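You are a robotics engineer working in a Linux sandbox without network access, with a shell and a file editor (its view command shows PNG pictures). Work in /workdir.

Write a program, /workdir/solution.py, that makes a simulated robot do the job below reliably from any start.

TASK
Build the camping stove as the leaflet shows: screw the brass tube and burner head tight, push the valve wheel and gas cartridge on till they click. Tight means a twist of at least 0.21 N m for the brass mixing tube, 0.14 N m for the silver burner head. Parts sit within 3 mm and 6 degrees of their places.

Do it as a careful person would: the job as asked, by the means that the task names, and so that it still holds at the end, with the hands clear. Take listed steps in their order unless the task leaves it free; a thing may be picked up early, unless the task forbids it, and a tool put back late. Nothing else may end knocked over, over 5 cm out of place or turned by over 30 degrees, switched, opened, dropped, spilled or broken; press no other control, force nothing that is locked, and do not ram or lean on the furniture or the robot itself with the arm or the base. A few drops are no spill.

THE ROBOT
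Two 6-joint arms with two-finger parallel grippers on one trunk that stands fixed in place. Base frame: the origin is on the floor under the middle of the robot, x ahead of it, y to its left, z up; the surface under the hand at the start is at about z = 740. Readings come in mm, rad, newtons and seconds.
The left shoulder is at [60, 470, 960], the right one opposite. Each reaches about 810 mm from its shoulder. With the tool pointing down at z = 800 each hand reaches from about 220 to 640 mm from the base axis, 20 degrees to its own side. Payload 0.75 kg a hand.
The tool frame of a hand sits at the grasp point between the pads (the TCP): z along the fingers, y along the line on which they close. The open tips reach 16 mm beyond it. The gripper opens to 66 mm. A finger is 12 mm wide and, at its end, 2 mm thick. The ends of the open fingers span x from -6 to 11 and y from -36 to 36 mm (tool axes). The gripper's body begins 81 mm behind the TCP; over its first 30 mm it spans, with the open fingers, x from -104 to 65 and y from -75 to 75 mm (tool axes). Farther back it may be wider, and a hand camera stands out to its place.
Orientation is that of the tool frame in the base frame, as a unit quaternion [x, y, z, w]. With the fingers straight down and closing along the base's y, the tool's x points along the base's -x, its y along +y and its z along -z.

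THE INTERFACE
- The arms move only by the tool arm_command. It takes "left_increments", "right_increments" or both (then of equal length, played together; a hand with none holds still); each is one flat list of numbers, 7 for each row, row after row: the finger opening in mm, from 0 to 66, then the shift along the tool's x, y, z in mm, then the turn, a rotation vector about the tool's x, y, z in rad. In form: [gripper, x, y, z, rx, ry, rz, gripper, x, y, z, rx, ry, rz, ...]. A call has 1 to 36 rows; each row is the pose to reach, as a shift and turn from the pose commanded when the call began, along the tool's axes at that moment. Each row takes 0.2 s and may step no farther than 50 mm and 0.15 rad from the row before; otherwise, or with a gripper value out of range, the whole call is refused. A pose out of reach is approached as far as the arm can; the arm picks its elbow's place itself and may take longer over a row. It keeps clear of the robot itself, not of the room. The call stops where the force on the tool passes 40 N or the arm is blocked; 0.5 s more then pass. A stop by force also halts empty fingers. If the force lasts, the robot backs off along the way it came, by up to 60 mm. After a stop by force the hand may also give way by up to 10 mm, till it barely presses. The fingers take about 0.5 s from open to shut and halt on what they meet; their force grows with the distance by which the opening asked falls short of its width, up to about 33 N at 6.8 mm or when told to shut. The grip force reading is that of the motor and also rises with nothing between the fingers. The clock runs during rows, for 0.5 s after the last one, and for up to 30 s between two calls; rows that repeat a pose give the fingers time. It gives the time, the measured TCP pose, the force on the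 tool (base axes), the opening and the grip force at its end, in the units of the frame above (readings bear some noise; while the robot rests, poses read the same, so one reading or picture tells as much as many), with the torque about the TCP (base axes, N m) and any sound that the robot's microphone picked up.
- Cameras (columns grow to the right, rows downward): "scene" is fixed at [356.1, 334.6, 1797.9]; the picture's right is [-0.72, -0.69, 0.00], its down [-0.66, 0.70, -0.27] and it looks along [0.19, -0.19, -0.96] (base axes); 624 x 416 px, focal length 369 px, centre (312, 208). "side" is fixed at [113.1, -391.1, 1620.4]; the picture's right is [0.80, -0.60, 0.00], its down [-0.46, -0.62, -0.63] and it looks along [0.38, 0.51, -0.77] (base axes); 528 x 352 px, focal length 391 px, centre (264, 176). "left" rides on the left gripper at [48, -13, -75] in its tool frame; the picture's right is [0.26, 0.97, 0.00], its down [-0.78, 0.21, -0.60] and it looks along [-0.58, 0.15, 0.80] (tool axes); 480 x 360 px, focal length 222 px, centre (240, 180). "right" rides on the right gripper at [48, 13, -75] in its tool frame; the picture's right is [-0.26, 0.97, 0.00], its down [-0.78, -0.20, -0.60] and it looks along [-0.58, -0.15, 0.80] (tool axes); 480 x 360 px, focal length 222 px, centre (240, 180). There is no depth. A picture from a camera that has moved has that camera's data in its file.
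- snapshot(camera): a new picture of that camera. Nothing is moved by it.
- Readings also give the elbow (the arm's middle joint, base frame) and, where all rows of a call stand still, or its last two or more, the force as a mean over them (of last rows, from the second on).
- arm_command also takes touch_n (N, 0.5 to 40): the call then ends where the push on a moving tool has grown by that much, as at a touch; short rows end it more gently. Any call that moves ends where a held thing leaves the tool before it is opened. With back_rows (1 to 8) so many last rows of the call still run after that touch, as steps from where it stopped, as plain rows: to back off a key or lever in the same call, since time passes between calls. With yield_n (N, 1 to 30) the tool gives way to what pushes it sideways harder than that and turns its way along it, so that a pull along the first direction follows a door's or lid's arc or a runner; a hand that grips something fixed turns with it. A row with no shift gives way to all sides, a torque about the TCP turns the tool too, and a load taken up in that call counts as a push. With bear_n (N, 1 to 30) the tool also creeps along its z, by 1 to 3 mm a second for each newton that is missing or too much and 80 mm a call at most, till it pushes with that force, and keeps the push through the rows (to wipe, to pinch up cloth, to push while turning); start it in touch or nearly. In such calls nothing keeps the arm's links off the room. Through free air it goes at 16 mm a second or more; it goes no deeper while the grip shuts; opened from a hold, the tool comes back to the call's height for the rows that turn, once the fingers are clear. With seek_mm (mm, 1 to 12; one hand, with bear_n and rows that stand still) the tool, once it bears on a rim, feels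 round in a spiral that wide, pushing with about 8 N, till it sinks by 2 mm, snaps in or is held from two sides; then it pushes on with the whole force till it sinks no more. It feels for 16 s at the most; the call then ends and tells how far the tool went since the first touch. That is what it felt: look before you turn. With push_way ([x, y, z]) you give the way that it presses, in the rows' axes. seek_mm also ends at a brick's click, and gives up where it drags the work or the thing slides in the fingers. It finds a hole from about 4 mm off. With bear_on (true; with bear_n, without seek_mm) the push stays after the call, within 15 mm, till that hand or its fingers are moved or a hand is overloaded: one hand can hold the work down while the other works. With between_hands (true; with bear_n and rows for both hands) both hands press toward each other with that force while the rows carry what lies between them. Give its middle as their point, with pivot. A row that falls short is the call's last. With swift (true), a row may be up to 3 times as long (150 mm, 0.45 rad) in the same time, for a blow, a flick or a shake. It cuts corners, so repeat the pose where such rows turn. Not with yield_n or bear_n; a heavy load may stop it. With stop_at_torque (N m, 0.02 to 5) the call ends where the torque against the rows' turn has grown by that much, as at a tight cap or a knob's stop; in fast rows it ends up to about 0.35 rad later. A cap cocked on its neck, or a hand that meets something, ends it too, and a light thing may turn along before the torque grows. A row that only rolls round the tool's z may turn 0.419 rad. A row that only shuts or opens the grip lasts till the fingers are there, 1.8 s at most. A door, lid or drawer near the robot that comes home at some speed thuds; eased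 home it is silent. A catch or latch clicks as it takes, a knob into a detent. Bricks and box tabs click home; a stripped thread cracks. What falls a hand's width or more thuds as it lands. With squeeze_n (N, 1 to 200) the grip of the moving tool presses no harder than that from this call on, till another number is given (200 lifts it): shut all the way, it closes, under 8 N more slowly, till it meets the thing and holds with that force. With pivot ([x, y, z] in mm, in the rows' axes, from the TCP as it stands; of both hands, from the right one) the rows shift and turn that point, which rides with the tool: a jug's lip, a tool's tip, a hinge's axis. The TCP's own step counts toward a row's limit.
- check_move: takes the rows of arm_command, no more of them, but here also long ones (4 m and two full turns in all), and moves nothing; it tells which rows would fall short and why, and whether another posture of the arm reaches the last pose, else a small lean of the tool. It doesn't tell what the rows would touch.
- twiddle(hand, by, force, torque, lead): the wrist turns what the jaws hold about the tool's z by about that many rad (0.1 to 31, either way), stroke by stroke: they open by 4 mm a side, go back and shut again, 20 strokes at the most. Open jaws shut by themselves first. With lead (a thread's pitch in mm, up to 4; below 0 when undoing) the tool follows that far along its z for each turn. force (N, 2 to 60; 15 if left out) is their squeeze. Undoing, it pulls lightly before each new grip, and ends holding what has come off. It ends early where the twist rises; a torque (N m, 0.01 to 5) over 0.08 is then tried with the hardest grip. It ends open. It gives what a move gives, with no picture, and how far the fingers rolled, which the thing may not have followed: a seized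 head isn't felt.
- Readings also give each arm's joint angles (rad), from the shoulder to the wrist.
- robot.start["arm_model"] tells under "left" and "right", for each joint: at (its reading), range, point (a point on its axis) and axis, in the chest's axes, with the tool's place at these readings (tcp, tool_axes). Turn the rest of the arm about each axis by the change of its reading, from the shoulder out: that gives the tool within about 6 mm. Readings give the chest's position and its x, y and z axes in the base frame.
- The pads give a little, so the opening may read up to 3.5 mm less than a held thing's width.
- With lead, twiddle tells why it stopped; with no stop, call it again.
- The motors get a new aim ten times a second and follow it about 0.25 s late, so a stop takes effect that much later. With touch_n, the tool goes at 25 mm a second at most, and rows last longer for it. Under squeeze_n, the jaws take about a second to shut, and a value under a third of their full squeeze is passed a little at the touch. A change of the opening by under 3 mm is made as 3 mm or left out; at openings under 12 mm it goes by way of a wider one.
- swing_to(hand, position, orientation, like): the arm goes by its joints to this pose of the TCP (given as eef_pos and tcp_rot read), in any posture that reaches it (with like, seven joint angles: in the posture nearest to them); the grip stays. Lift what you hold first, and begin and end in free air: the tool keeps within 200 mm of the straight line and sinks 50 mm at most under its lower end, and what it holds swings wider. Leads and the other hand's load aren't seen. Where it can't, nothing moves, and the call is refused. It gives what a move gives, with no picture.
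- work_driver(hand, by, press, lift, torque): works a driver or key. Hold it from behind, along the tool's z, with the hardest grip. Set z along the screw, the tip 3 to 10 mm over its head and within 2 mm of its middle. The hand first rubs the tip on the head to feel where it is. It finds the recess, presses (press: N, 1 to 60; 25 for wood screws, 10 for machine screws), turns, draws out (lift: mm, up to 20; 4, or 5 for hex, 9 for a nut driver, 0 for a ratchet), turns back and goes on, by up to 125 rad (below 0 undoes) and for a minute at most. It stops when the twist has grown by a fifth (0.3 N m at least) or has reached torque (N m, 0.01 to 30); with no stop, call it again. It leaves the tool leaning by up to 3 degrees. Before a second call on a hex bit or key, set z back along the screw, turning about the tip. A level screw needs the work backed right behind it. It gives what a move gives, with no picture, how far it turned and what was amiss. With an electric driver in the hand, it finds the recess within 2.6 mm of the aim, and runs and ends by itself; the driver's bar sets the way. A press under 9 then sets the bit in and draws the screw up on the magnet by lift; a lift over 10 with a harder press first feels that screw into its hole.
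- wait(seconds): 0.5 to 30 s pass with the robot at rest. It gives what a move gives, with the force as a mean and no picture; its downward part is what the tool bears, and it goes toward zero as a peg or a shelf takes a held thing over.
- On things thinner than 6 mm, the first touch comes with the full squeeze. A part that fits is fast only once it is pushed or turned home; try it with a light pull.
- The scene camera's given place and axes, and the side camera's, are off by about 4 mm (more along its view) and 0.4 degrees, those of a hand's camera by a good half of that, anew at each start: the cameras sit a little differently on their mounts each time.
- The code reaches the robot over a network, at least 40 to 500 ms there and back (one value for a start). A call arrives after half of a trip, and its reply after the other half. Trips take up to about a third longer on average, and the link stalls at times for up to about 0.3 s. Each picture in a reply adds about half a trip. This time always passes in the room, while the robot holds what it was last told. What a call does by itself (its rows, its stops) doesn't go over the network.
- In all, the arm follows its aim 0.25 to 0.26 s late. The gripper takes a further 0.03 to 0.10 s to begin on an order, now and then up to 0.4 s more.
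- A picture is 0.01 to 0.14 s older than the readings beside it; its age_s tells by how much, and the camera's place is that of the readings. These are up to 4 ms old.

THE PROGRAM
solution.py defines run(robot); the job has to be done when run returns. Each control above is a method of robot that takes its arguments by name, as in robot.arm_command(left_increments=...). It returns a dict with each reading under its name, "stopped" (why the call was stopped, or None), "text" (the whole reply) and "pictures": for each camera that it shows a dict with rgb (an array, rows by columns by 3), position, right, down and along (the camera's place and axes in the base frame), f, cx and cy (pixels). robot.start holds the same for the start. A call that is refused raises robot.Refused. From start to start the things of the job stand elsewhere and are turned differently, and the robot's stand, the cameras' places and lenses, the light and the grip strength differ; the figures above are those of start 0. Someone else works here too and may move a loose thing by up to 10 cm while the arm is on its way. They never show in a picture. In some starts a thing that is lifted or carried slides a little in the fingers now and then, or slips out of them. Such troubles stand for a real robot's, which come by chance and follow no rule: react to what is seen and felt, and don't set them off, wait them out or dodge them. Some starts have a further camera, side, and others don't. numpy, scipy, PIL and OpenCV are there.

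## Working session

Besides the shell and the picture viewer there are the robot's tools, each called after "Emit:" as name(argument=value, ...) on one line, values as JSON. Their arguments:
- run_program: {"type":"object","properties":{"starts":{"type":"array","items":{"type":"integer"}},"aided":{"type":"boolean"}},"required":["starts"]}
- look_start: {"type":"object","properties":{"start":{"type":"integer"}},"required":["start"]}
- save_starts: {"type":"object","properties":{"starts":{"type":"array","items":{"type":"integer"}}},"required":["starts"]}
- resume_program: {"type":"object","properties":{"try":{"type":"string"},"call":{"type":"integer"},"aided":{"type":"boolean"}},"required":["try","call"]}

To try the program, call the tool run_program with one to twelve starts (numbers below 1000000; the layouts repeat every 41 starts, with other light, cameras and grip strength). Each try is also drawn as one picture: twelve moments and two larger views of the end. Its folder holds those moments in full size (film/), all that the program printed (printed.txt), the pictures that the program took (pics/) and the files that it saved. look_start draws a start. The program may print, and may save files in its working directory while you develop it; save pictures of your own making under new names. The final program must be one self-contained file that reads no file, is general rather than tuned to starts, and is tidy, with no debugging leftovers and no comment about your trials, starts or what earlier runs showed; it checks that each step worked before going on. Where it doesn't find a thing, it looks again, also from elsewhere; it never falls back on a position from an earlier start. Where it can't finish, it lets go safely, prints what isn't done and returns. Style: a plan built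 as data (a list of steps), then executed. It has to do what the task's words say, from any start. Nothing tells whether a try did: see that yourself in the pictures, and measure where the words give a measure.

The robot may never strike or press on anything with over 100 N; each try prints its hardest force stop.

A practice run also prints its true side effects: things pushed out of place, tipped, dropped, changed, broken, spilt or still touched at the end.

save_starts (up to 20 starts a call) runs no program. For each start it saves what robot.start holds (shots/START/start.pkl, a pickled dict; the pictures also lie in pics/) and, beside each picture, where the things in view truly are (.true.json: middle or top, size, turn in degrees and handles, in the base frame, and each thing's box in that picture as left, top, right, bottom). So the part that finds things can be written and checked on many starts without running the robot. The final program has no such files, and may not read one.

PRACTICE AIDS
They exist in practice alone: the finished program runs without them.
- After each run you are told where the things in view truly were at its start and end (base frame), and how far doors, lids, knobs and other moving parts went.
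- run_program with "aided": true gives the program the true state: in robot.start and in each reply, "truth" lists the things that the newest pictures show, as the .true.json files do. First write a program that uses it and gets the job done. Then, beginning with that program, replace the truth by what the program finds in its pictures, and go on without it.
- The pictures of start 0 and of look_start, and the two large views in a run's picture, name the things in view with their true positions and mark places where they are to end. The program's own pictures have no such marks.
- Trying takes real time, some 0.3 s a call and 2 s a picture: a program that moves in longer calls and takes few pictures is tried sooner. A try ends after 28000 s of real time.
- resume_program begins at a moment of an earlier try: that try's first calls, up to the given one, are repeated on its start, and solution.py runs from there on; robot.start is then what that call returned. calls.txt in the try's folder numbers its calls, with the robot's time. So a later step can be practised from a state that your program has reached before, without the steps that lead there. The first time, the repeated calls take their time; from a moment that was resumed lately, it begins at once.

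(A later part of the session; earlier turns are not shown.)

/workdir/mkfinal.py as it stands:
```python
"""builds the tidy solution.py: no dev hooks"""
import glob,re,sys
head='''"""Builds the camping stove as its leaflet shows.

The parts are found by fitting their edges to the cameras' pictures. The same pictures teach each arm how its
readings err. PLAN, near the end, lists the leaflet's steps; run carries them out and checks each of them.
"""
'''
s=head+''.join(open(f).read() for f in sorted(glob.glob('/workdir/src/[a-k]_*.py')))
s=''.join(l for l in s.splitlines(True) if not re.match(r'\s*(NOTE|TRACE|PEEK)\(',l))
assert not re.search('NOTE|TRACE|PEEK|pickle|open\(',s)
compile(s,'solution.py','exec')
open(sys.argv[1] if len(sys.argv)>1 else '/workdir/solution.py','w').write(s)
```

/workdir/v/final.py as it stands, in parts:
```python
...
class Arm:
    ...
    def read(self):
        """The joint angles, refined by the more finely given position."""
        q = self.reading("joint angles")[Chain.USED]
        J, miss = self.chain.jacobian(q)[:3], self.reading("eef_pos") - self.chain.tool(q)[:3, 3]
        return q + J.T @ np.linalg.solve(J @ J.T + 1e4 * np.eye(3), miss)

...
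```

```bash
cd /workdir && sed -n 1591,2000p v/final.py
```

```text
        # At the board's edge, a part may hang over it, or lie on the table; the dish may lie propped up.
        for height, tilt in [(0, 0)] + [(0, 8), (-15, 0)] * int(edge) + [(10, 12)] * (thing.shape is DISH):
            spots = spot + lattice((-reach, reach), (-reach, reach), height, 2 + size // 40)
            doubt = spread(1 + tilt / 4, 1 + tilt / 4, 0.2 + 0.05 * tilt ** 2, tilt, tilt, 3)
            best = max((bench.fit(arm, picture, thing, T, sort.doubt + carried(doubt, pose(R=T[:3, :3])))
                        for T in scan(picture, arm.camera(), thing.shape, sort.rests, spots)[:4] + before),
                       key=lambda fit: fit.merit, default=None)
            if best and best.count > 30 and best.support > (fit.support + 0.07 if fit else 0.42):
                fit = best
        if fit is None:
            return False
        thing.lay(None, fit.cov, arm.camera() @ fit.T)
        # What was off the middle of the view is looked at once more.
        return not again or np.linalg.norm(thing.spot - spot) < 25 or self.inspect(thing, thing.spot, False)

    def guesses(self, thing):
        """Spots at which to look for a part: by the fixed cameras, then by the hands' cameras."""
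        last = [thing.spot] if thing.T[2, 3] > -100 else []
        self.survey()
        yield from [thing.spot] * int(thing.T[2, 3] > -100)
        yield from self.spots(thing, self.survey())[:2] + last
        for y in (-150, -400, 100, 300):
            arm, picture = self.close_look(np.array([0.0, y, 0]), 330)
            if arm:
                yield from self.spots(thing, [(picture, arm.camera())])[:2]

    def locate(self, thing):
        """Finds a loose part."""
        for spot in self.guesses(thing):
            if self.inspect(thing, spot):
                return
        thing.lay(None, FIRM, shift(z=-500))
        thing.lost = True
        raise Trouble(f"the {thing.name} isn't to be found")


# ---------------------------------------------------------------- taking and carrying
STAGE = np.array([350.0, 0, 930])  # where one hand shows a part to the other, in the base frame


class Carrier:
    """Takes parts, passes them on and sets them down."""

    def __init__(self, robot):
        self.robot, self.bench = robot, Bench(robot)
        self.things, self.planner, self.finder = self.bench.things, Planner(self.bench), Finder(self.bench)

    def hover(self, arm, T, near=None):
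        """Takes a hand through free air to a pose, in a posture like near."""
        if arm.held and arm.held.shape is CARTRIDGE:
            arm.haul()
        q = arm.solve(T, near)
        try:
            if q is None:
                raise Trouble(f"the {arm.side} hand can't reach that far")
            self.bench.travel(arm, q)
        except Trouble:
            self.planner.awkward += [(arm, near)] * (near is not None)
            raise

    def pick(self, thing, way):
        """Takes a part in the planned way: from where it stands, or from the other hand."""
        arm, giver, out = way.arm, thing.holder, way_out(thing)
        if giver is arm:
            return
        self.seize(thing, way)
        if giver:
            self.withdraw(giver, SORTS[thing.shape].opening)
            self.bench.park(giver)
        elif SORTS[thing.shape].flat:  # straight out from between its neighbours
            arm.glide(pose(3 * out) @ arm.tool(), partly=True, pace=0.4, free=False)
        elif thing.shape is not CARTRIDGE or arm.chain.stretch(arm.chain.tool(arm.q)) < 545:
            arm.glide(pose(out) @ arm.tool(), pace=0.4, free=False)

    def seize(self, thing, way):
        """Shuts a hand on a part."""
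        arm, bench, sort, giver = way.arm, self.bench, SORTS[thing.shape], thing.holder
        thing.relabel(way.turn)
        if not giver:
            bench.park(bench.other(arm))
        arm.opening = sort.opening
        self.hover(arm, thing.T @ way.grasp @ shift(z=-45), way.q)
        for back in (12, 0) if sort.flat else (20, 8, 0):
            picture = bench.look(arm)
            # A plate shows only its edge from here; the fingers will set it straight.
            if not sort.flat and not bench.measure(arm, picture, thing, sort.doubt, least=0.35):
                thing.lose()
                raise Trouble(f"the {thing.name} isn't where it was")
            arm.glide(thing.T @ way.grasp @ shift(z=-back), pace=0.5)
        arm.settle(thing.T @ way.grasp)
        arm.grip(0)
        arm.least_gap = max(0.25, sort.width - 4.5)
        if not arm.least_gap < arm.gap < sort.width + 2:
            if not giver:
                thing.lose()
            raise Trouble(f"the fingers shut to {arm.gap:.0f} mm on the {thing.name}")
        self.take(arm, thing)

    def take(self, arm, thing):
        """Notes that the hand holds a part, which the fingers have centred and set straight."""
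        rest = inv(arm.tool()) @ thing.T
        held = put(inv(rest), PADS) * [SORTS[thing.shape].flat, 0, 1]
        at = put(rest, held) * [1, 0, 1]
        rest = pose(R=rot(np.cross(rest[:3, 1] * np.sign(rest[1, 1]), EY))) @ rest
        rest[:3, 3] += at - put(rest, held)
        thing.bearer, thing.rest, thing.misses, arm.held = arm, rest, [], thing
        thing.cov = self.in_hand(thing, 0.6, 0.8)

    def in_hand(self, thing, slide, swing):
        """The doubt about a held part that may slide (mm) and swing (degrees) between the pads."""
        return carried(spread(slide, 0.2, slide, 0.3, swing, 0.3), pose(-PADS) @ thing.rest)

    def check_hold(self, arm, picture, slide=1.2):
        """Sees how the held part sits in the fingers: about as it did, or slid. A plate shows only its edge."""
        thing = arm.held
        doubts = [(0.3, 0.4)] if SORTS[thing.shape].flat else [(slide, 2.5), (4, 7)]
        self.bench.measure(arm, picture, thing, *[self.in_hand(thing, *doubt) for doubt in doubts], least=0.33)

    def show(self, thing):
        """Holds a plate up for the other hand's camera, which sees its face, and so how it sits in the fingers."""
        bench, arm = self.bench, thing.holder
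        other, point = bench.other(arm), put(inv(arm.board), STAGE)
        tool = pose(point) @ turn(EZ, arm.bearing(point)) @ turn(EY, -0.75) @ DOWN @ shift(z=-25)
        self.hover(arm, tool @ turn(EZ, 0.55 * np.sign(other.chain.shoulder[1])))
        bench.look(arm)
        other.opening = 66.0
        self.hover(other, other.viewing(point, other.bearing(point), 0.65, 205, 140))
        picture, across = bench.look(other), spread(0.8, 0.8, 0.8, 0.4, 0.4, 0.4)
        doubts = [thing.cov + self.in_hand(thing, slide, 2.5 * slide) for slide in (0.5, 1.5, 5)]
        fit = max((bench.fit(other, picture, thing, cov=doubt + 2 * across) for doubt in doubts), key=lambda fit: fit.merit)
        if fit.support > 0.45:
            doubt = min(doubts, key=lambda d: fit.x @ np.linalg.solve(d + across, fit.x) + np.linalg.slogdet(d + across)[1])
            gain = doubt @ np.linalg.inv(doubt + across + fit.cov)
            thing.rest, thing.cov = thing.rest @ nudge(gain @ fit.x), doubt - gain @ doubt
            if doubt is not doubts[0]:
                thing.misses = []
        bench.park(other)

    def withdraw(self, arm, opening):
        """Opens the hand and backs it away; off the cartridge, which it barely clears, squarely and in short steps."""
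        arm.held = None
        arm.relax()
        arm.grip(opening)
        start = tool = arm.tool()
        can = self.things["cartridge"].T
        if CARTRIDGE.distance(put(inv(can) @ tool, [PADS]), 5) < 5:
            away = unit(can[:3, 2] * (can[:3, 2] @ tool[:3, 2]) - tool[:3, 2])
            for far in range(3, 31, 3):
                tool = pose(away * far) @ start
                arm.settle(tool, slack=(1.5, 0.4, 1.5), tries=3)
        arm.glide(tool @ shift(z=-45), partly=True, pace=0.5, free=False)

    def let_go(self, thing, bearer, cov, T):
        arm = thing.holder
        thing.lay(bearer, cov, T)
        self.withdraw(arm, SORTS[thing.shape].opening)

    def set_down(self, thing, way):
        """Stands the held part on the board."""
        arm = way.arm
        self.hover(arm, pose(LIFT) @ way.T @ inv(thing.rest), way.q)
        self.check_hold(arm, self.bench.look(arm))
        arm.glide(shift(z=5) @ way.T @ inv(thing.rest), pace=0.5)
        for depth in (3, 6, 9):
            arm.glide(shift(z=-depth) @ way.T @ inv(thing.rest), pace=0.25, free=False)
            if thing.T[2, 3] - way.T[2, 3] > 2 - depth:
                break
        if thing.T[2, 3] - way.T[2, 3] > 6 and not SORTS[thing.shape].flat:
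            self.planner.blocked.append((way.T[:3, 3], 90))
            raise Trouble(f"the {thing.name} doesn't come down on the board")
        self.let_go(thing, None, spread(2, 2, 0.2, 0.2, 0.2, 2), pose([*thing.T[:2, 3], way.T[2, 3]], way.T[:3, :3]))

    def pass_on(self, thing, giving, taking):
        """Hands a part from one hand to the other."""
        self.hover(giving.arm, giving.T @ inv(thing.rest), giving.q)
        self.check_hold(giving.arm, self.bench.look(giving.arm))
        self.pick(thing, taking)

    def fetch(self, thing, seat):
        """Gets a part into a hand that can bring it to its seat; gives the way to hold it there."""
        planner, flat = self.planner, SORTS[thing.shape].flat
        sets = planner.options(thing, seat.T, seat.out)
        for way in sets.values():
            way.cost += 2.5 * (flat and blind(way.grasp))
        for patience in (3, 50, 50, 50, 50):
            if flat and thing.holder:
                self.show(thing)
            takes = planner.takes(thing)
            if not takes or not sets:
                break
            cost, take, way = planner.direct(takes, planner.carries(thing, seat.T, seat.out) if thing.holder else sets)
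            if cost > patience + easiest(takes) + easiest(sets):
                relay, first, stop = (planner.meeting if flat else planner.halt)(thing, takes, sets)
                if relay + 1 < cost:
                    self.pick(thing, first)
                    if flat:
                        self.pass_on(thing, *stop)
                    else:
                        self.set_down(thing, stop)
                    continue
            if not take:
                break
            if thing.holder:
                return way
            self.pick(thing, take)
        raise Trouble(f"no hand can bring the {thing.name} to its place")


# ---------------------------------------------------------------- fitting parts together
NESTED = spread(0.7, 0.7, 0.4, 0.15, 0.15, 0.5)
JOLTED = spread(2, 2, 2, 2.5, 1, 1.5)


class Seat:
    """Where a part belongs on its bearer. It meets the rim that high (mm along z), and is inside below that.

    coaxing lists the moves that lead it over the rim: to a depth (with a turn), or with a force.
    play is how far (degrees) it may lean to one side; not to two at once.
    """

    def __init__(self, bearer, rest, rim, inside, coaxing, play=5.3):
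        self.bearer, self.rest, self.rim, self.inside = bearer, rest, rim, inside
        self.coaxing, self.play = coaxing, play
        self.lift, self.lean = LIFT * (1 - self.T[2, 2]), np.eye(4)
        self.out = self.T[:3, 2] * (rim + 8) + self.lift

    @property
    def T(self):
        return self.bearer.T @ self.rest

    def at(self, spot, height, angle=0.0):
        """The pose of a part on its way in: at a spot beside the axis, at a height, turned by an angle."""
        return self.T @ shift(*spot, height) @ turn(EZ, angle) @ self.lean

    def contains(self, thing, reach=None):
        return np.linalg.norm(gap(self.T, thing.T)[:3]) < (reach or self.rim)

    def holds(self, off, lenience):
        """Whether a part that is off its seat by this shift and turn counts as sitting right."""
        lean = np.abs(off[3:5]) / DEG / self.play
        return (np.abs(off[:3]) < lenience * np.array([2.5, 2.5, 2.0])).all() and lean.max() < 1.42 * lenience \
            and np.hypot(*lean.clip(0, 1)) < 0.87 + 0.26 * lenience


class Fitter(Carrier):
    """Leads parts into their seats and brings them home."""

    def sight(self, arm, seat):
        """Looks where the stove is; gives the picture."""
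        bench = self.bench
        picture = bench.look(arm)
        bench.measure(arm, picture, self.things["body"], NESTED, JOLTED, least=0.4)
        if seat.bearer.shape is DISH:
            bench.measure(arm, picture, seat.bearer, spread(0.2, 0.2, 0.1, 0.1, 0.1, 0.5), least=0.4)
        return picture

    def toward(self, thing, seat, aim, height, angle=0.0, **options):
        """Brings the held part to a spot beside its seat's axis; gives where it is then."""
        thing.holder.glide(seat.at(aim, height, angle) @ inv(thing.rest), partly=True, **options)
        return gap(seat.T, thing.T)[:3]

    def push(self, thing, seat, force, down=0.0):
        """Pushes the held part along its seat's axis with a force, and down with another; gives where it is then."""
        arm, at = thing.holder, gap(seat.T, thing.T)
        q = arm.solve(seat.at(at[:2] / 2, at[2] - 1) @ inv(thing.rest), arm.q)
        point = put(thing.rest, put(inv(thing.rest), PADS) * EZ)
        arm.bear(arm.q if q is None else q, -force * seat.T[:3, 2] - down * EZ, point)
        return gap(seat.T, thing.T)[:3]

    def gate(self, thing, way, seat):
        """The tool's pose from which the held part goes straight toward its seat; as far out as is easy."""
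        arm = way.arm
        for far in (60, 45, 30, 16):
            T = pose(seat.lift) @ seat.at((0, 0), seat.rim + far) @ inv(thing.rest)
            q = arm.solve(T, way.q)
            if q is not None and self.planner.strain(arm, q) < self.planner.strain(arm, way.q) + 1 \
                    and self.bench.clearance(arm, q, load=(thing.shape, thing.rest)) > 7:
                break
        return T

    def likeliest(self, thing):
        """Where the seat's axis most likely lies, given the spots at which the part has stood on the rim."""
        spots, play = lattice((-6, 6), (-6, 6), 0, 0.25)[..., :2], np.array([1.7 if SORTS[thing.shape].flat else 1.2, 1.2])
        odds = (1 + ((spots / play) ** 2).sum(2)) ** -2
        for at in thing.misses:
            odds *= 1 - 0.65 * np.exp(-(((spots - at) / play) ** 4).sum(2))
        return spots.reshape(-1, 2)[cv2.GaussianBlur(odds, (0, 0), 3.5).argmax()]

    def insert(self, thing, way, seat):
        """Leads the held part into its seat. Where it stands on the rim, the next likeliest spot is tried."""
        arm, flat, drift = way.arm, SORTS[thing.shape].flat, np.zeros(2)
        thing.relabel(inv(way.turn))
        seat.lean = way.lean
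        self.hover(arm, self.gate(thing, way, seat), way.q)
        self.check_hold(arm, self.sight(arm, seat))
        self.toward(thing, seat, drift, seat.rim + 10, pace=0.4)
        for n in range(2 if flat else 8):
            aim, stops = self.likeliest(thing), []
            self.toward(thing, seat, aim - drift, seat.rim + 5, pace=0.3)
            self.check_hold(arm, self.sight(arm, seat), 0.4 if n else 1.2)
            arm.settle(seat.at(aim - drift, seat.rim + 3), thing.rest, slack=(0.6, 0.45, 1.5))
            for kind, amount, angle in seat.coaxing:
                if kind == "depth":
                    stops.append(self.toward(thing, seat, aim - drift, seat.rim - amount, angle, pace=0.2, free=False))
                else:
                    stops.append(self.push(thing, seat, amount, seat.lift[2] / 7))
                if stops[-1][2] < seat.inside:
                    # A plate may have gone down beside its socket.
                    if not flat or abs(stops[-1][1]) < 2.7:
                        return
                    break
            thing.misses += [at[:2] for at in stops]
            drift = (drift + 0.4 * (stops[0][:2] - aim).clip(-2, 2)).clip(-2, 2)
            arm.relax()
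            self.toward(thing, seat, stops[0][:2] / (1 + flat), seat.rim + 11, pace=0.4, free=False)
            if flat and abs(stops[-1][2] - seat.rim) > 2.5:  # it has moved in the fingers
                break
        raise Trouble(f"the {thing.name} doesn't go into its seat")

    def hold(self, thing):
        """Sees to it that a hand holds a part where it is."""
        if not thing.holder:
            ways = self.planner.options(thing, thing.T, 0 * LIFT).values()
            if not ways:
                raise Trouble(f"no hand gets at the {thing.name}")
            way = min(ways, key=lambda way: way.cost)
            self.seize(thing, way)
            thing.relabel(inv(way.turn))

    def leave(self, thing, seat):
        """Lets go of a part in its seat, and sees that it stays there; if in doubt, from other sides too."""
        arm = thing.holder
        self.let_go(thing, seat.bearer, SORTS[thing.shape].doubt, seat.T)
        found = [self.seat_fit(arm, self.sight(arm, seat), thing, seat)]
        if found[0] is None or not seat.holds(found[0], 1.5):
            found = self.look_round(arm, {thing: seat})[thing]
        if not self.judge(thing, seat, found):
            raise Trouble(f"the {thing.name} doesn't sit right")

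    def seat_fit(self, arm, picture, thing, seat):
        """How far a part is off its seat by a picture, or None; a plate has the play to lean to either side."""
        pivot, flat = shift(z=4), SORTS[thing.shape].flat
        doubt = carried(spread(0.6, 0.4, 1 if flat else 2.5, 1.5, 4, 1.0), inv(pivot))
        fits = [self.bench.fit(arm, picture, thing, seat.T @ pivot @ turn(EX, lean * DEG) @ inv(pivot), doubt)
                for lean in ((-4.5, 0, 4.5) if flat else (0,))]
        fit = max(fits, key=lambda fit: fit.support)
        return gap(seat.T, arm.camera() @ fit.T) if fit.support > 0.42 and fit.count > 20 else None

    def look_round(self, arm, seats):
        """Looks at some parts in their seats from above and from two sides; gives what each view tells of each."""
        bench, found = self.bench, {thing: [] for thing in seats}
        point = np.mean([seat.T[:3, 3] for seat in seats.values()], 0) + [0, 0, 30]
        bench.park(bench.other(arm))
        arm.opening = 66.0
        for heading, tilt in ((0.8, 0.2), (0, -0.4), (-0.8, 0.2)):
            if bench.visit(arm, point, heading, tilt, 190):
                picture = self.sight(arm, next(iter(seats.values())))
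                for thing, seat in seats.items():
                    found[thing].append(self.seat_fit(arm, picture, thing, seat))
        return found

    def judge(self, thing, seat, found):
        """Notes where a part is by some views, and tells whether it sits right."""
        seen = [off for off in found if off is not None]
        if not seen:
            thing.lose()
            return False
        off = np.median(seen, 0)
        thing.lay(seat.bearer, spread(0.4, 0.4, 0.4, 1, 1, 0.5), seat.T @ nudge(off))
        return seat.holds(off, 1 if len(seen) > 1 else 1.5)

    def lay_in(self, thing, seat):
        """Lets a part down to the floor of its seat, and sets it straight there."""
        self.hold(thing)
        if SORTS[thing.shape].flat:
            for depth in (1, 3):
                if self.toward(thing, seat, gap(seat.T, thing.T)[:2] / 3, -depth, pace=0.2, free=False)[2] < 2:
                    break
        else:
            self.push(thing, seat, 5)
        self.leave(thing, seat)

    def screw_on(self, thing, seat, thread, twist, least):
        """Stands a part on its thread and screws it down, if possible to twist, and at least to least (N m)."""
        if thing.holder:
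            self.push(thing, seat, 5)
            self.let_go(thing, seat.bearer, spread(0.3, 0.3, 1, 0.3, 0.3, 0.01), seat.T @ shift(z=thread))
        reached = self.screw(thing, seat, twist)
        if reached < least:
            raise Trouble(f"the {thing.name} has only come to {reached:.2f} N m")
        thing.lay(seat.bearer, FIRM, seat.T)

    def swing(self, arm, axis, tool, start, end, **options):
        """Takes the tool round the z axis of a frame, between two angles from its pose tool."""
        q, path = arm.q, []
        for angle in np.linspace(start, end, int(abs(end - start) / 0.05) + 2)[1:]:
            q = arm.solve(axis @ turn(EZ, angle) @ inv(axis) @ tool, q)
            if q is None:
                break
            path.append(q)
        if path:
            arm.follow(path, **options)

    def twist(self, arm):
        """The twist that the hand puts on an upright part: the torque on its last joint, less the friction."""
        along = arm.chain.tool(arm.q)[:3, 2]
        torques = [arm.reading("moment") @ along]
        while abs(np.mean(torques)) > 0.15 + 0.025 * len(torques) and len(torques) < 6:
            arm.note(self.robot.wait(seconds=0.5))
            torques.append(arm.reading("moment") @ along)
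```

```bash
cd /workdir && sed -n 2001,2349p v/final.py
```

```text
        return (np.mean(torques) * np.sign(along[2]) - 0.04) / abs(along[2])

    def screw(self, thing, seat, goal):
        """Turns a part that stands on its thread, stroke by stroke, till the twist is goal; gives the most that it was."""
        sort, bench = SORTS[thing.shape], self.bench
        _, way, span = self.planner.stroke(thing)
        if way is None:
            raise Trouble(f"no hand can turn the {thing.name}")
        arm, most, spent = way.arm, 0.0, 0.0
        bench.park(bench.other(arm))
        arm.opening = sort.opening
        self.hover(arm, way.T @ way.grasp @ shift(z=-15), way.q)
        for _ in range(int(45 / span)):
            if not bench.measure(arm, self.sight(arm, seat), thing, spread(0.2, 0.2, 1, 0.3, 0.3, 0.01), least=0.33):
                thing.lose()
                raise Trouble(f"the {thing.name} isn't on its thread")
            height, axis = gap(seat.T, thing.T)[2], pose(thing.T[:3, 3])
            tool = axis @ way.turn @ way.grasp
            arm.glide(tool, pace=0.4)
            arm.settle(tool)
            arm.grip(0)
            angle = twist = 0.0
            while angle < span and most < goal:
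                step = min(1.0 if height > 3 else 0.15 if twist > 0.09 else 0.35, span - angle + 1e-6)
                self.swing(arm, axis, shift(z=-3 if height > 1.5 else -1) @ tool, -angle, -angle - step, pace=0.6, free=False)
                angle, twist = angle + step, self.twist(arm)
                spent += step * (twist > 0.12)
                if height < 2.8 or spent > 1.5:
                    most = max(most, twist)
            arm.relax()
            arm.grip(sort.opening)
            if most >= goal or spent > 3:
                break
            self.swing(arm, axis, shift(z=1) @ tool, -angle, 0)
        self.withdraw(arm, sort.opening)
        return most

    def click_on(self, thing, seat):
        """Leaves the wheel on its stem and pushes it home."""
        if thing.holder:
            self.toward(thing, seat, (0, 0), -1, pace=0.2, free=False)
            self.let_go(thing, seat.bearer, FIRM, seat.T)
        if not self.bench.snapped():
            self.thumb(thing, seat)
        if not self.bench.snapped():
            raise Trouble(f"the {thing.name} doesn't click")
        thing.lay(seat.bearer, FIRM, seat.T)
        self.bed(seat)

    def thumb(self, thing, seat):
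        """Pushes on the wheel's top with shut fingers till it snaps.

        The stove gives way till its gas socket rests on the board, and is eased back afterward.
        """
        way = min(self.planner.options(thing, thing.T, 0 * LIFT).values(), key=lambda way: way.cost, default=None)
        if way is None:
            raise Trouble(f"no hand can push the {thing.name}")
        arm, R, hinge = way.arm, (way.T @ way.grasp)[:3, :3], seat.bearer.T @ shift(0, -50, 4)
        tip = np.array([3.2 - np.clip(30 * R[2, 0], -5.7, 5.7), 0, 17])

        def touching(lean, depth):
            top = put(hinge @ turn(EX, lean * DEG) @ inv(hinge) @ thing.T, (0, 0, 16.85 - depth))
            return pose(top - R @ tip, R)

        self.bench.park(self.bench.other(arm))
        arm.opening = SORTS[thing.shape].opening
        self.hover(arm, touching(0, -25), way.q)
        if not self.bench.measure(arm, self.sight(arm, seat), thing, spread(0.5, 0.5, 1.5, 0.5, 0.5, 0.01), least=0.3):
            thing.lose()
            raise Trouble(f"the {thing.name} isn't on its stem")
        arm.grip(0)
        arm.glide(touching(0, -5), pace=0.4)
        arm.settle(touching(0, -5))
        with suppress(Stopped):
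            for lean in (0, 3, 6, 9):
                arm.glide(touching(lean, 2), pace=0.2, free=False)
            q = arm.q
            for force in range(12, 40, 3):
                if not self.bench.snapped():
                    arm.bear(q, rot(EX * 5 * DEG) @ -EZ * force, tip)
        arm.relax()
        for lean, depth in ((6, -1), (3, -1), (0, -1), (0, -30)):
            arm.glide(touching(lean, depth), pace=0.2 if depth > -5 else 0.5, free=False)

    def bed(self, seat):
        """Sees that the stove has come down level in its nest; if it has stuck, presses on the dish's far side."""
        bench, arm, body = self.bench, self.bench.left, seat.bearer
        bench.park(bench.right)
        arm.opening = 66.0
        bench.visit(arm, np.array([0, 10, 30]), -0.4, 0.2, 200)
        bench.measure(arm, bench.look(arm), body, JOLTED, least=0.4)
        if body.T[2, 1] > 1.3 * DEG:
            spot = put(body.T, (0, 46, 53))
            tools = (pinch(spot, -tilt * DEG, arm.bearing(spot)) for tilt in range(0, 41, 10))
            tool = min(tools, key=lambda T: self.planner.strain(arm, arm.solve(shift(z=-10) @ T)))
            arm.opening = 0.0
            self.hover(arm, shift(z=30) @ tool)
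            with suppress(Stopped):
                for height in (4, -8, -16):
                    arm.glide(shift(z=height) @ tool, pace=0.3, free=height > 0)
            arm.relax()
            arm.glide(shift(z=30) @ tool, pace=0.4, free=False)
            raise Trouble("the stove had stuck aslant in its nest")

    def plug_in(self, thing, seat):
        """Pushes the cartridge till it snaps home, and lays it on the board.

        It is held down meanwhile, or it would prise the stove up out of its nest.
        """
        self.hold(thing)
        for force in (8, 11, 14, *range(17, 46, 4)):
            if self.bench.snapped() or gap(seat.T, thing.T)[2] < -10:
                break
            with suppress(Stopped):
                self.push(thing, seat, force, max(3.5, force / 4))
        if not self.bench.snapped():
            raise Trouble(f"the {thing.name} doesn't click")
        for force, down in ((2, 12), (0, 12), (0, 4)):
            self.push(thing, seat, force, down)
        self.leave(thing, seat)
        if not self.bench.snapped():
            raise Trouble(f"the {thing.name} has come off again")
        if abs(seat.bearer.T[2, 1]) > 1.2 * DEG:
            raise Trouble("the stove has stuck aslant in its nest")


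# ---------------------------------------------------------------- the job
# Ways to coax a part over its seat's rim: (to a depth in mm, or with a force in N; amount; turn in rad).
STRAIGHT = [("depth", 6, 0), ("depth", 9, 0), ("force", 7, 0)]
GENTLE = [("depth", 6, 0), ("depth", 9, 0)]
TURNING = [("depth", 6, 0), ("depth", 9, -0.12), ("depth", 10, 0.12), ("depth", 10, 0), ("force", 14, 0)]
LEVEL = [("depth", 3, 0), ("force", 3, 0), ("force", 6, 0), ("force", 9, 0)]

# The leaflet's steps: the part, what bears it, its seat (pose, rim, inside, coaxing), and how it is brought home.
Step = namedtuple("Step", "part bearer seat finish options", defaults=[{}])
PLAN = [
    Step("dish", "body", (shift(z=38.44) @ turn(EZ, np.pi / 2), 10.8, 2.5, STRAIGHT), Fitter.lay_in),
    Step("tube", "body", (shift(z=50.44), 12.3, 6.5, TURNING), Fitter.screw_on, dict(thread=3.7, twist=0.26, least=0.16)),
    # The head sits on the tube, so its twist goes through the tube's thread, too.
    Step("head", "body", (shift(z=76.4), 9, 6.9, TURNING), Fitter.screw_on, dict(thread=5.5, twist=0.3, least=0.26)),
    Step("wheel", "body", (shift(0, -94.1, 52.6), 9.9, 6, TURNING), Fitter.click_on),
    *[Step(f"pot arm {k + 1}", "dish", (ARM_MOUTHS[j] @ shift(z=-11), 11, 6.3, GENTLE), Fitter.lay_in)
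      for k, j in enumerate((2, 0, 1))],
    *[Step(f"petal {k + 1}", "dish", (PETAL_MOUTHS[j] @ shift(z=-10), 10, 5.3, GENTLE), Fitter.lay_in)
      for k, j in enumerate((3, 2, 1, 0, 4, 5))],
    Step("cartridge", "body", (shift(0, -116.6, 33) @ turn(EX, np.pi / 2), 8.3, 6.2, LEVEL, 1.2), Fitter.plug_in),
]


class Builder(Fitter):
    """Gets ready, carries out the steps, and deals with what goes wrong."""

    def prepare(self):
        bench = self.bench
        for arm in bench.arms:
            arm.begin()
        self.finder.find_board()
        self.finder.survey()
        for arm in (bench.right, bench.left):
            self.attempt(lambda: self.calibrate(arm))
        for thing in self.things.values():
            thing.landmark = thing.shape is BOARD
            if thing.shape in (PETAL, POT_ARM):
                thing.rest = pose(thing.rest[:3, 3])
        if bench.left.board[0, 3] > 490:
            first = self.finder.cameras[self.finder.fixed[0]]
            try:
                self.attempt(lambda: self.draw_near(first))
            except Trouble as trouble:
                print(f"Going on with the board where it is: {trouble}.")
                self.back_off(None)
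        for step in PLAN[1:4]:
            with suppress(Trouble):
                self.finder.locate(self.things[step.part])
        self.attempt(self.make_room, PLAN[0])

    def calibrate(self, arm):
        """Looks at the stove and the racks from several sides, to learn how the readings err."""
        bench, seen = self.bench, 0
        bench.park(bench.other(arm))
        point = np.array([0, 50 if arm is bench.left else -30, 20])
        for heading, distance in ((0, 340), (1.0, 300), (-1.0, 290), (0, 230), (1.9, 260), (-1.9, 260), (-0.5, 200)):
            seen += bench.visit(arm, point, heading, 0.1, distance) and bench.look(arm).located
        if seen < 3:
            raise Trouble(f"the {arm.side} hand doesn't recognise the stove")

    def draw_near(self, first):
        """Swings a far board toward the robot by a rack, till the hands reach the stove's far side.

        first is where the scene camera was at first in the board's frame; the stove goes 44 mm.
        """
        bench, arm, camera = self.bench, self.bench.left, self.finder.fixed[0]
        tool, corner = pinch(ARM_RACKS[-1][:3, 3] + 6.8 * EZ, -0.6, -np.pi / 2), shift(165, -500)
        bench.park(bench.right)
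        arm.opening = 44.0
        self.hover(arm, tool @ shift(z=-75))
        for back in (20, 0):
            if not bench.look(arm).located and back:
                arm.unsettle(3)
                raise Trouble("the board's racks aren't where they were")
            arm.glide(tool @ shift(z=-back), pace=0.5)
        arm.settle(tool)
        arm.grip(0)
        if not 22 < arm.gap < 30:
            raise Trouble("the fingers haven't got the board's rack")
        force, middle, was = 3.0, np.array([0, -34, 0]), self.finder.cameras[camera]
        try:
            for _ in range(40):
                now = self.finder.overview(camera, slid=4)[1]
                left = 44.5 - np.linalg.norm(put(first @ inv(now), middle) - middle)
                before = arm.tool()[:3, 3]
                if left < 2 or force > 25 or np.linalg.norm(before - tool[:3, 3]) > 85:
                    break
                lever, start, step = before - corner[:3, 3], tool[:3, 3] - corner[:3, 3], min(8, 1.3 * left)
                angle = np.arctan2(np.cross(start, lever)[2], start @ lever) + step / np.linalg.norm(lever)
                q = arm.solve(corner @ turn(EZ, angle) @ inv(corner) @ tool, arm.q)
                if q is None:
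                    break
                try:
                    arm.bear(q, force * unit(np.cross(EZ, lever)) - 3 * EZ, PADS, sliding=True)
                    force += 2.4 * (1 - np.linalg.norm(arm.tool()[:3, 3] - before) / step)
                except Stopped:
                    force *= 0.6
            arm.relax()
            arm.grip(44)
        finally:
            now = self.finder.overview(camera, slid=4)[1]
            bench.shift_board(arm.board @ was @ inv(now))
            self.finder.cameras = {camera: now}
            for hand in bench.arms:
                hand.unsettle(2)
        arm.glide(arm.tool() @ shift(z=-75), pace=0.5, free=False)

    def seat(self, step):
        return Seat(self.things[step.bearer], *step.seat)

    def move_aside(self, step, spot):
        """Stands a step's part elsewhere, well away from a spot."""
        planner, thing, seat = self.planner, self.things[step.part], self.seat(step)
        planner.blocked.append((spot, 125))
        _, take, stop = planner.halt(thing, planner.takes(thing), planner.options(thing, seat.T, seat.out))
        planner.blocked.pop()
        if take:
            self.pick(thing, take)
            self.set_down(thing, stop)
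        elif thing.holder:
            raise Trouble(f"there is nowhere to stand the {thing.name}")

    def make_room(self):
        """Moves small parts that the growing stove would bar the way to, or that lie where the dish changes hands."""
        planner, dish, seat = self.planner, self.things["dish"], self.seat(PLAN[0])
        small, built = {self.things[step.part]: step for step in PLAN[1:4]}, {dish: seat.T}
        for thing, step in sorted(small.items(), key=lambda item: not item[0].holder):
            with self.bench.supposing(built):
                later = easiest(planner.takes(thing))
            if thing.holder or not thing.lost and later > min(easiest(planner.takes(thing)) + 3, 20):
                self.move_aside(step, np.zeros(3))
            built[thing] = self.seat(step).T
        sets, halt = planner.options(dish, seat.T, seat.out), planner.spots[0]
        for thing in sorted(small, key=lambda thing: np.linalg.norm(thing.spot - halt)):
            takes = planner.takes(dish)
            if not takes or thing.lost or planner.direct(takes, sets)[0] < 4 or planner.halt(dish, takes, sets)[0] < 15:
                break
            self.move_aside(small[thing], halt)

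    def carry_out(self, step):
        thing, seat = self.things[step.part], self.seat(step)
        reach = seat.inside if step.finish is Fitter.lay_in else seat.rim
        if thing.lost or not (SORTS[thing.shape].flat or thing.holder or seat.contains(thing)):
            self.finder.locate(thing)
        if thing.holder or not seat.contains(thing, reach):
            way = self.fetch(thing, seat)
            self.bench.sounds.clear()
            self.insert(thing, way, seat)
        step.finish(self, thing, seat, **step.options)

    def review(self):
        """Looks over the parts that only stand in their sockets; gives the steps that have come undone."""
        steps = {self.things[step.part]: step for step in PLAN if step.bearer == "dish"}
        seats = {thing: self.seat(step) for thing, step in steps.items()}
        found = self.look_round(min(self.bench.arms, key=lambda arm: arm.distance(np.zeros(3))), seats)
        return [step for thing, step in steps.items() if not self.judge(thing, seats[thing], found[thing])]

    def attempt(self, action, step=None):
        """Does something, with several attempts if need be."""
        for more in reversed(range(7)):
            try:
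                return action()
            except Trouble as trouble:
                if not more:
                    raise
                print(f"Trying again: {trouble}.")
                self.back_off(step)

    def back_off(self, step):
        """Takes the hands out of the work; what is held stays held."""
        bench = self.bench
        for arm in sorted(bench.arms, key=lambda arm: arm.held is not None):
            with suppress(Trouble):
                if arm.held:
                    seat = self.seat(step)
                    out = seat.T[:3, 2] if seat.contains(arm.held, seat.rim + 20) else EZ
                    arm.relax()
                    arm.glide(pose(out * (50 if SORTS[arm.held.shape].flat else 25)) @ arm.tool(),
                              partly=True, pace=0.4, free=False)
                elif bench.clearance(arm, arm.q) < 15:
                    self.withdraw(arm, min(66, max(arm.opening, arm.gap + 18)))

    def put_away(self, thing):
        """Stands a held part on a free spot; failing that, lowers it as far as there is room and lets go there."""
        arm = thing.holder
        for T in itertools.islice(self.planner.free_spots(thing), 30):
            for way in self.planner.carries(thing, T @ SORTS[thing.shape].rests[0], LIFT).values():
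                with suppress(Trouble):
                    self.set_down(thing, way)
            if not arm.held:
                return
        path = arm.line(shift(z=-thing.height) @ arm.tool())[0]
        path = list(itertools.takewhile(lambda q: self.bench.clearance(arm, q, load=(thing.shape, thing.rest)) > -2, path))
        if path:
            with suppress(Stopped):
                arm.follow(path, pace=0.3, free=False)
        self.let_go(thing, None, LYING, thing.T)

    def clear_away(self):
        """Puts down what is still held and takes the hands away."""
        for arm in self.bench.arms:
            with suppress(Trouble):
                if arm.held:
                    self.put_away(arm.held)
            with suppress(Trouble):
                self.bench.park(arm)


def run(robot):
    builder, steps = Builder(robot), list(PLAN)
    try:
        builder.prepare()
        for _ in range(3):
            if steps:
                while steps:
                    builder.attempt(lambda: builder.carry_out(steps[0]), steps[0])
                    steps.pop(0)
                steps = builder.attempt(builder.review)
    except Trouble as trouble:
        print(f"Stopping: {trouble}.")
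        builder.back_off(steps[0] if steps else None)
    builder.clear_away()
    print(f"Not done: {', '.join(step.part for step in steps)}." if steps else "The stove is built.")
```

```bash
cd /workdir && cat > lint.py <<'EOF'
import ast,re,sys,collections
src=open(sys.argv[1]).read()
tree=ast.parse(src)
words=collections.Counter(re.findall(r'[A-Za-z_]\w*',src))
for n in ast.walk(tree):
    if isinstance(n,(ast.FunctionDef,ast.ClassDef)) and words[n.name]<2: print('unused def',n.name,n.lineno)
    if isinstance(n,(ast.Import,ast.ImportFrom)):
        for a in n.names:
            if words[a.asname or a.name]<2: print('unused import',a.name)
loads=collections.Counter(n.attr for n in ast.walk(tree) if isinstance(n,ast.Attribute) and isinstance(n.ctx,ast.Load))
names=collections.Counter(n.id for n in ast.walk(tree) if isinstance(n,ast.Name) and isinstance(n.ctx,ast.Load))
for n in ast.walk(tree):
    if isinstance(n,ast.Attribute) and isinstance(n.ctx,ast.Store) and not loads[n.attr]: print('attr never read',n.attr,n.lineno)
    if isinstance(n,ast.FunctionDef) and not n.name.startswith('__') and not loads[n.name] and not names[n.name]: print('never called',n.name)
for n in tree.body:
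    if isinstance(n,ast.Assign):
        for t in ast.walk(n):
            if isinstance(t,ast.Name) and isinstance(t.ctx,ast.Store) and not names[t.id]: print('global never read',t.id)
for f in ast.walk(tree):
    if isinstance(f,ast.FunctionDef):
        ld={n.id for n in ast.walk(f) if isinstance(n,ast.Name) and isinstance(n.ctx,ast.Load)}
        for n in ast.walk(f):
            if isinstance(n,ast.Name) and isinstance(n.ctx,ast.Store) and n.id not in ld and n.id!='_': print('local never read',f.name,n.id,n.lineno)
        for a in f.args.args:
            if a.arg not in ld and a.arg!='self': print('arg never read',f.name,a.arg)
for k,l in enumerate(src.splitlines(),1):
    if len(l)>120: print(k,len(l),l.strip()[:150])
EOF
python lint.py v/final.py; cat ed.py; cat mk.sh mk2.sh; sed -i "s/assert not re.search('NOTE/assert not re.search(r'NOTE/" mkfinal.py
```

```text
unused def ray 253
never called ray
local never read spun k 490
843 121 """Turns the commands of these two joints evenly by so much; the tool keeps its orientation, or swings inward."""
1254 123 CARTRIDGE: Sort(65, 66, 4, cartridge_grasps(), 36, swivels(shift(0, 92, 32.5) @ turn(EX, np.pi / 2), range(0, 360, 5)),
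1297 123 return (max(0, stretch - 575) / 15) ** 2 + (max(0, 0.5 - room) / 0.3) ** 2 + (max(0, 0.5 - abs(q[4])) / 0.3) ** 2 \
1368 124 others = [other for other in self.bench.things.values() if other is not thing and other.shape not in (TABLE, BOARD)]
1397 121 stages = [(0, 0, sort.width, sort.width)] + [(one, two, *openings) for far in (0, 20) for one, two, openings in (
1456 123 return np.mgrid[x[0]:x[1] + step / 2:step, y[0]:y[1] + step / 2:step, z:z + 1][..., 0].transpose(1, 2, 0).astype(float)
1558 123 if spots and (thing.lost or not covered and all(np.linalg.norm(spot - thing.spot) > 25 for spot in spots)):
1720 124 fit = max((bench.fit(other, picture, thing, cov=doubt + 2 * across) for doubt in doubts), key=lambda fit: fit.merit)
1722 124 doubt = min(doubts, key=lambda d: fit.x @ np.linalg.solve(d + across, fit.x) + np.linalg.slogdet(d + across)[1])
1873 123 spots, play = lattice((-6, 6), (-6, 6), 0, 0.25)[..., :2], np.array([1.7 if SORTS[thing.shape].flat else 1.2, 1.2])
2004 123 """Turns a part that stands on its thread, stroke by stroke, till the twist is goal; gives the most that it was."""
2025 126 self.swing(arm, axis, shift(z=-3 if height > 1.5 else -1) @ tool, -angle, -angle - step, pace=0.6, free=False)
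2138 122 Step("tube", "body", (shift(z=50.44), 12.3, 6.5, TURNING), Fitter.screw_on, dict(thread=3.7, twist=0.26, least=0.16)),
2319 123 path = list(itertools.takewhile(lambda q: self.bench.clearance(arm, q, load=(thing.shape, thing.rest)) > -2, path))
def _p(f): return '/workdir/src/'+f+('' if f.endswith('.py') else '.py')
def sub(f,a,b,n=1):
    f=_p(f); s=open(f).read(); assert s.count(a)>=1,(f,a); open(f,'w').write(s.replace(a,b,n))
def between(f,a,b,new):
    f=_p(f); s=open(f).read(); i=s.index(a); j=s.index(b,i) if b else len(s); open(f,'w').write(s[:i]+new+s[j:])
#!/bin/bash
cd /workdir; cat src/a_geom.py src/b_vis.py src/c_kin.py src/d_things.py src/e_arm.py src/f_bench.py $(ls src/[g-k]_*.py 2>/dev/null) src/x_dev.py src/$1.py > solution.py; python -c "exec(open('solution.py').read())"
#!/bin/bash
export OMP_NUM_THREADS=1; k=0
for n in "$@"; do k=$((k+1)); mkdir -p v/m$k; (cd v/m$k; ln -sf ../../shots ../../solution.py .; python ../../mock.py $n; grep -E "route|TROUBLE|Error|line" notes.txt | cut -c1-150 | head -24) > v/o$k.txt 2>&1 & done; wait; for j in $(seq $k); do cat v/o$j.txt; done
```

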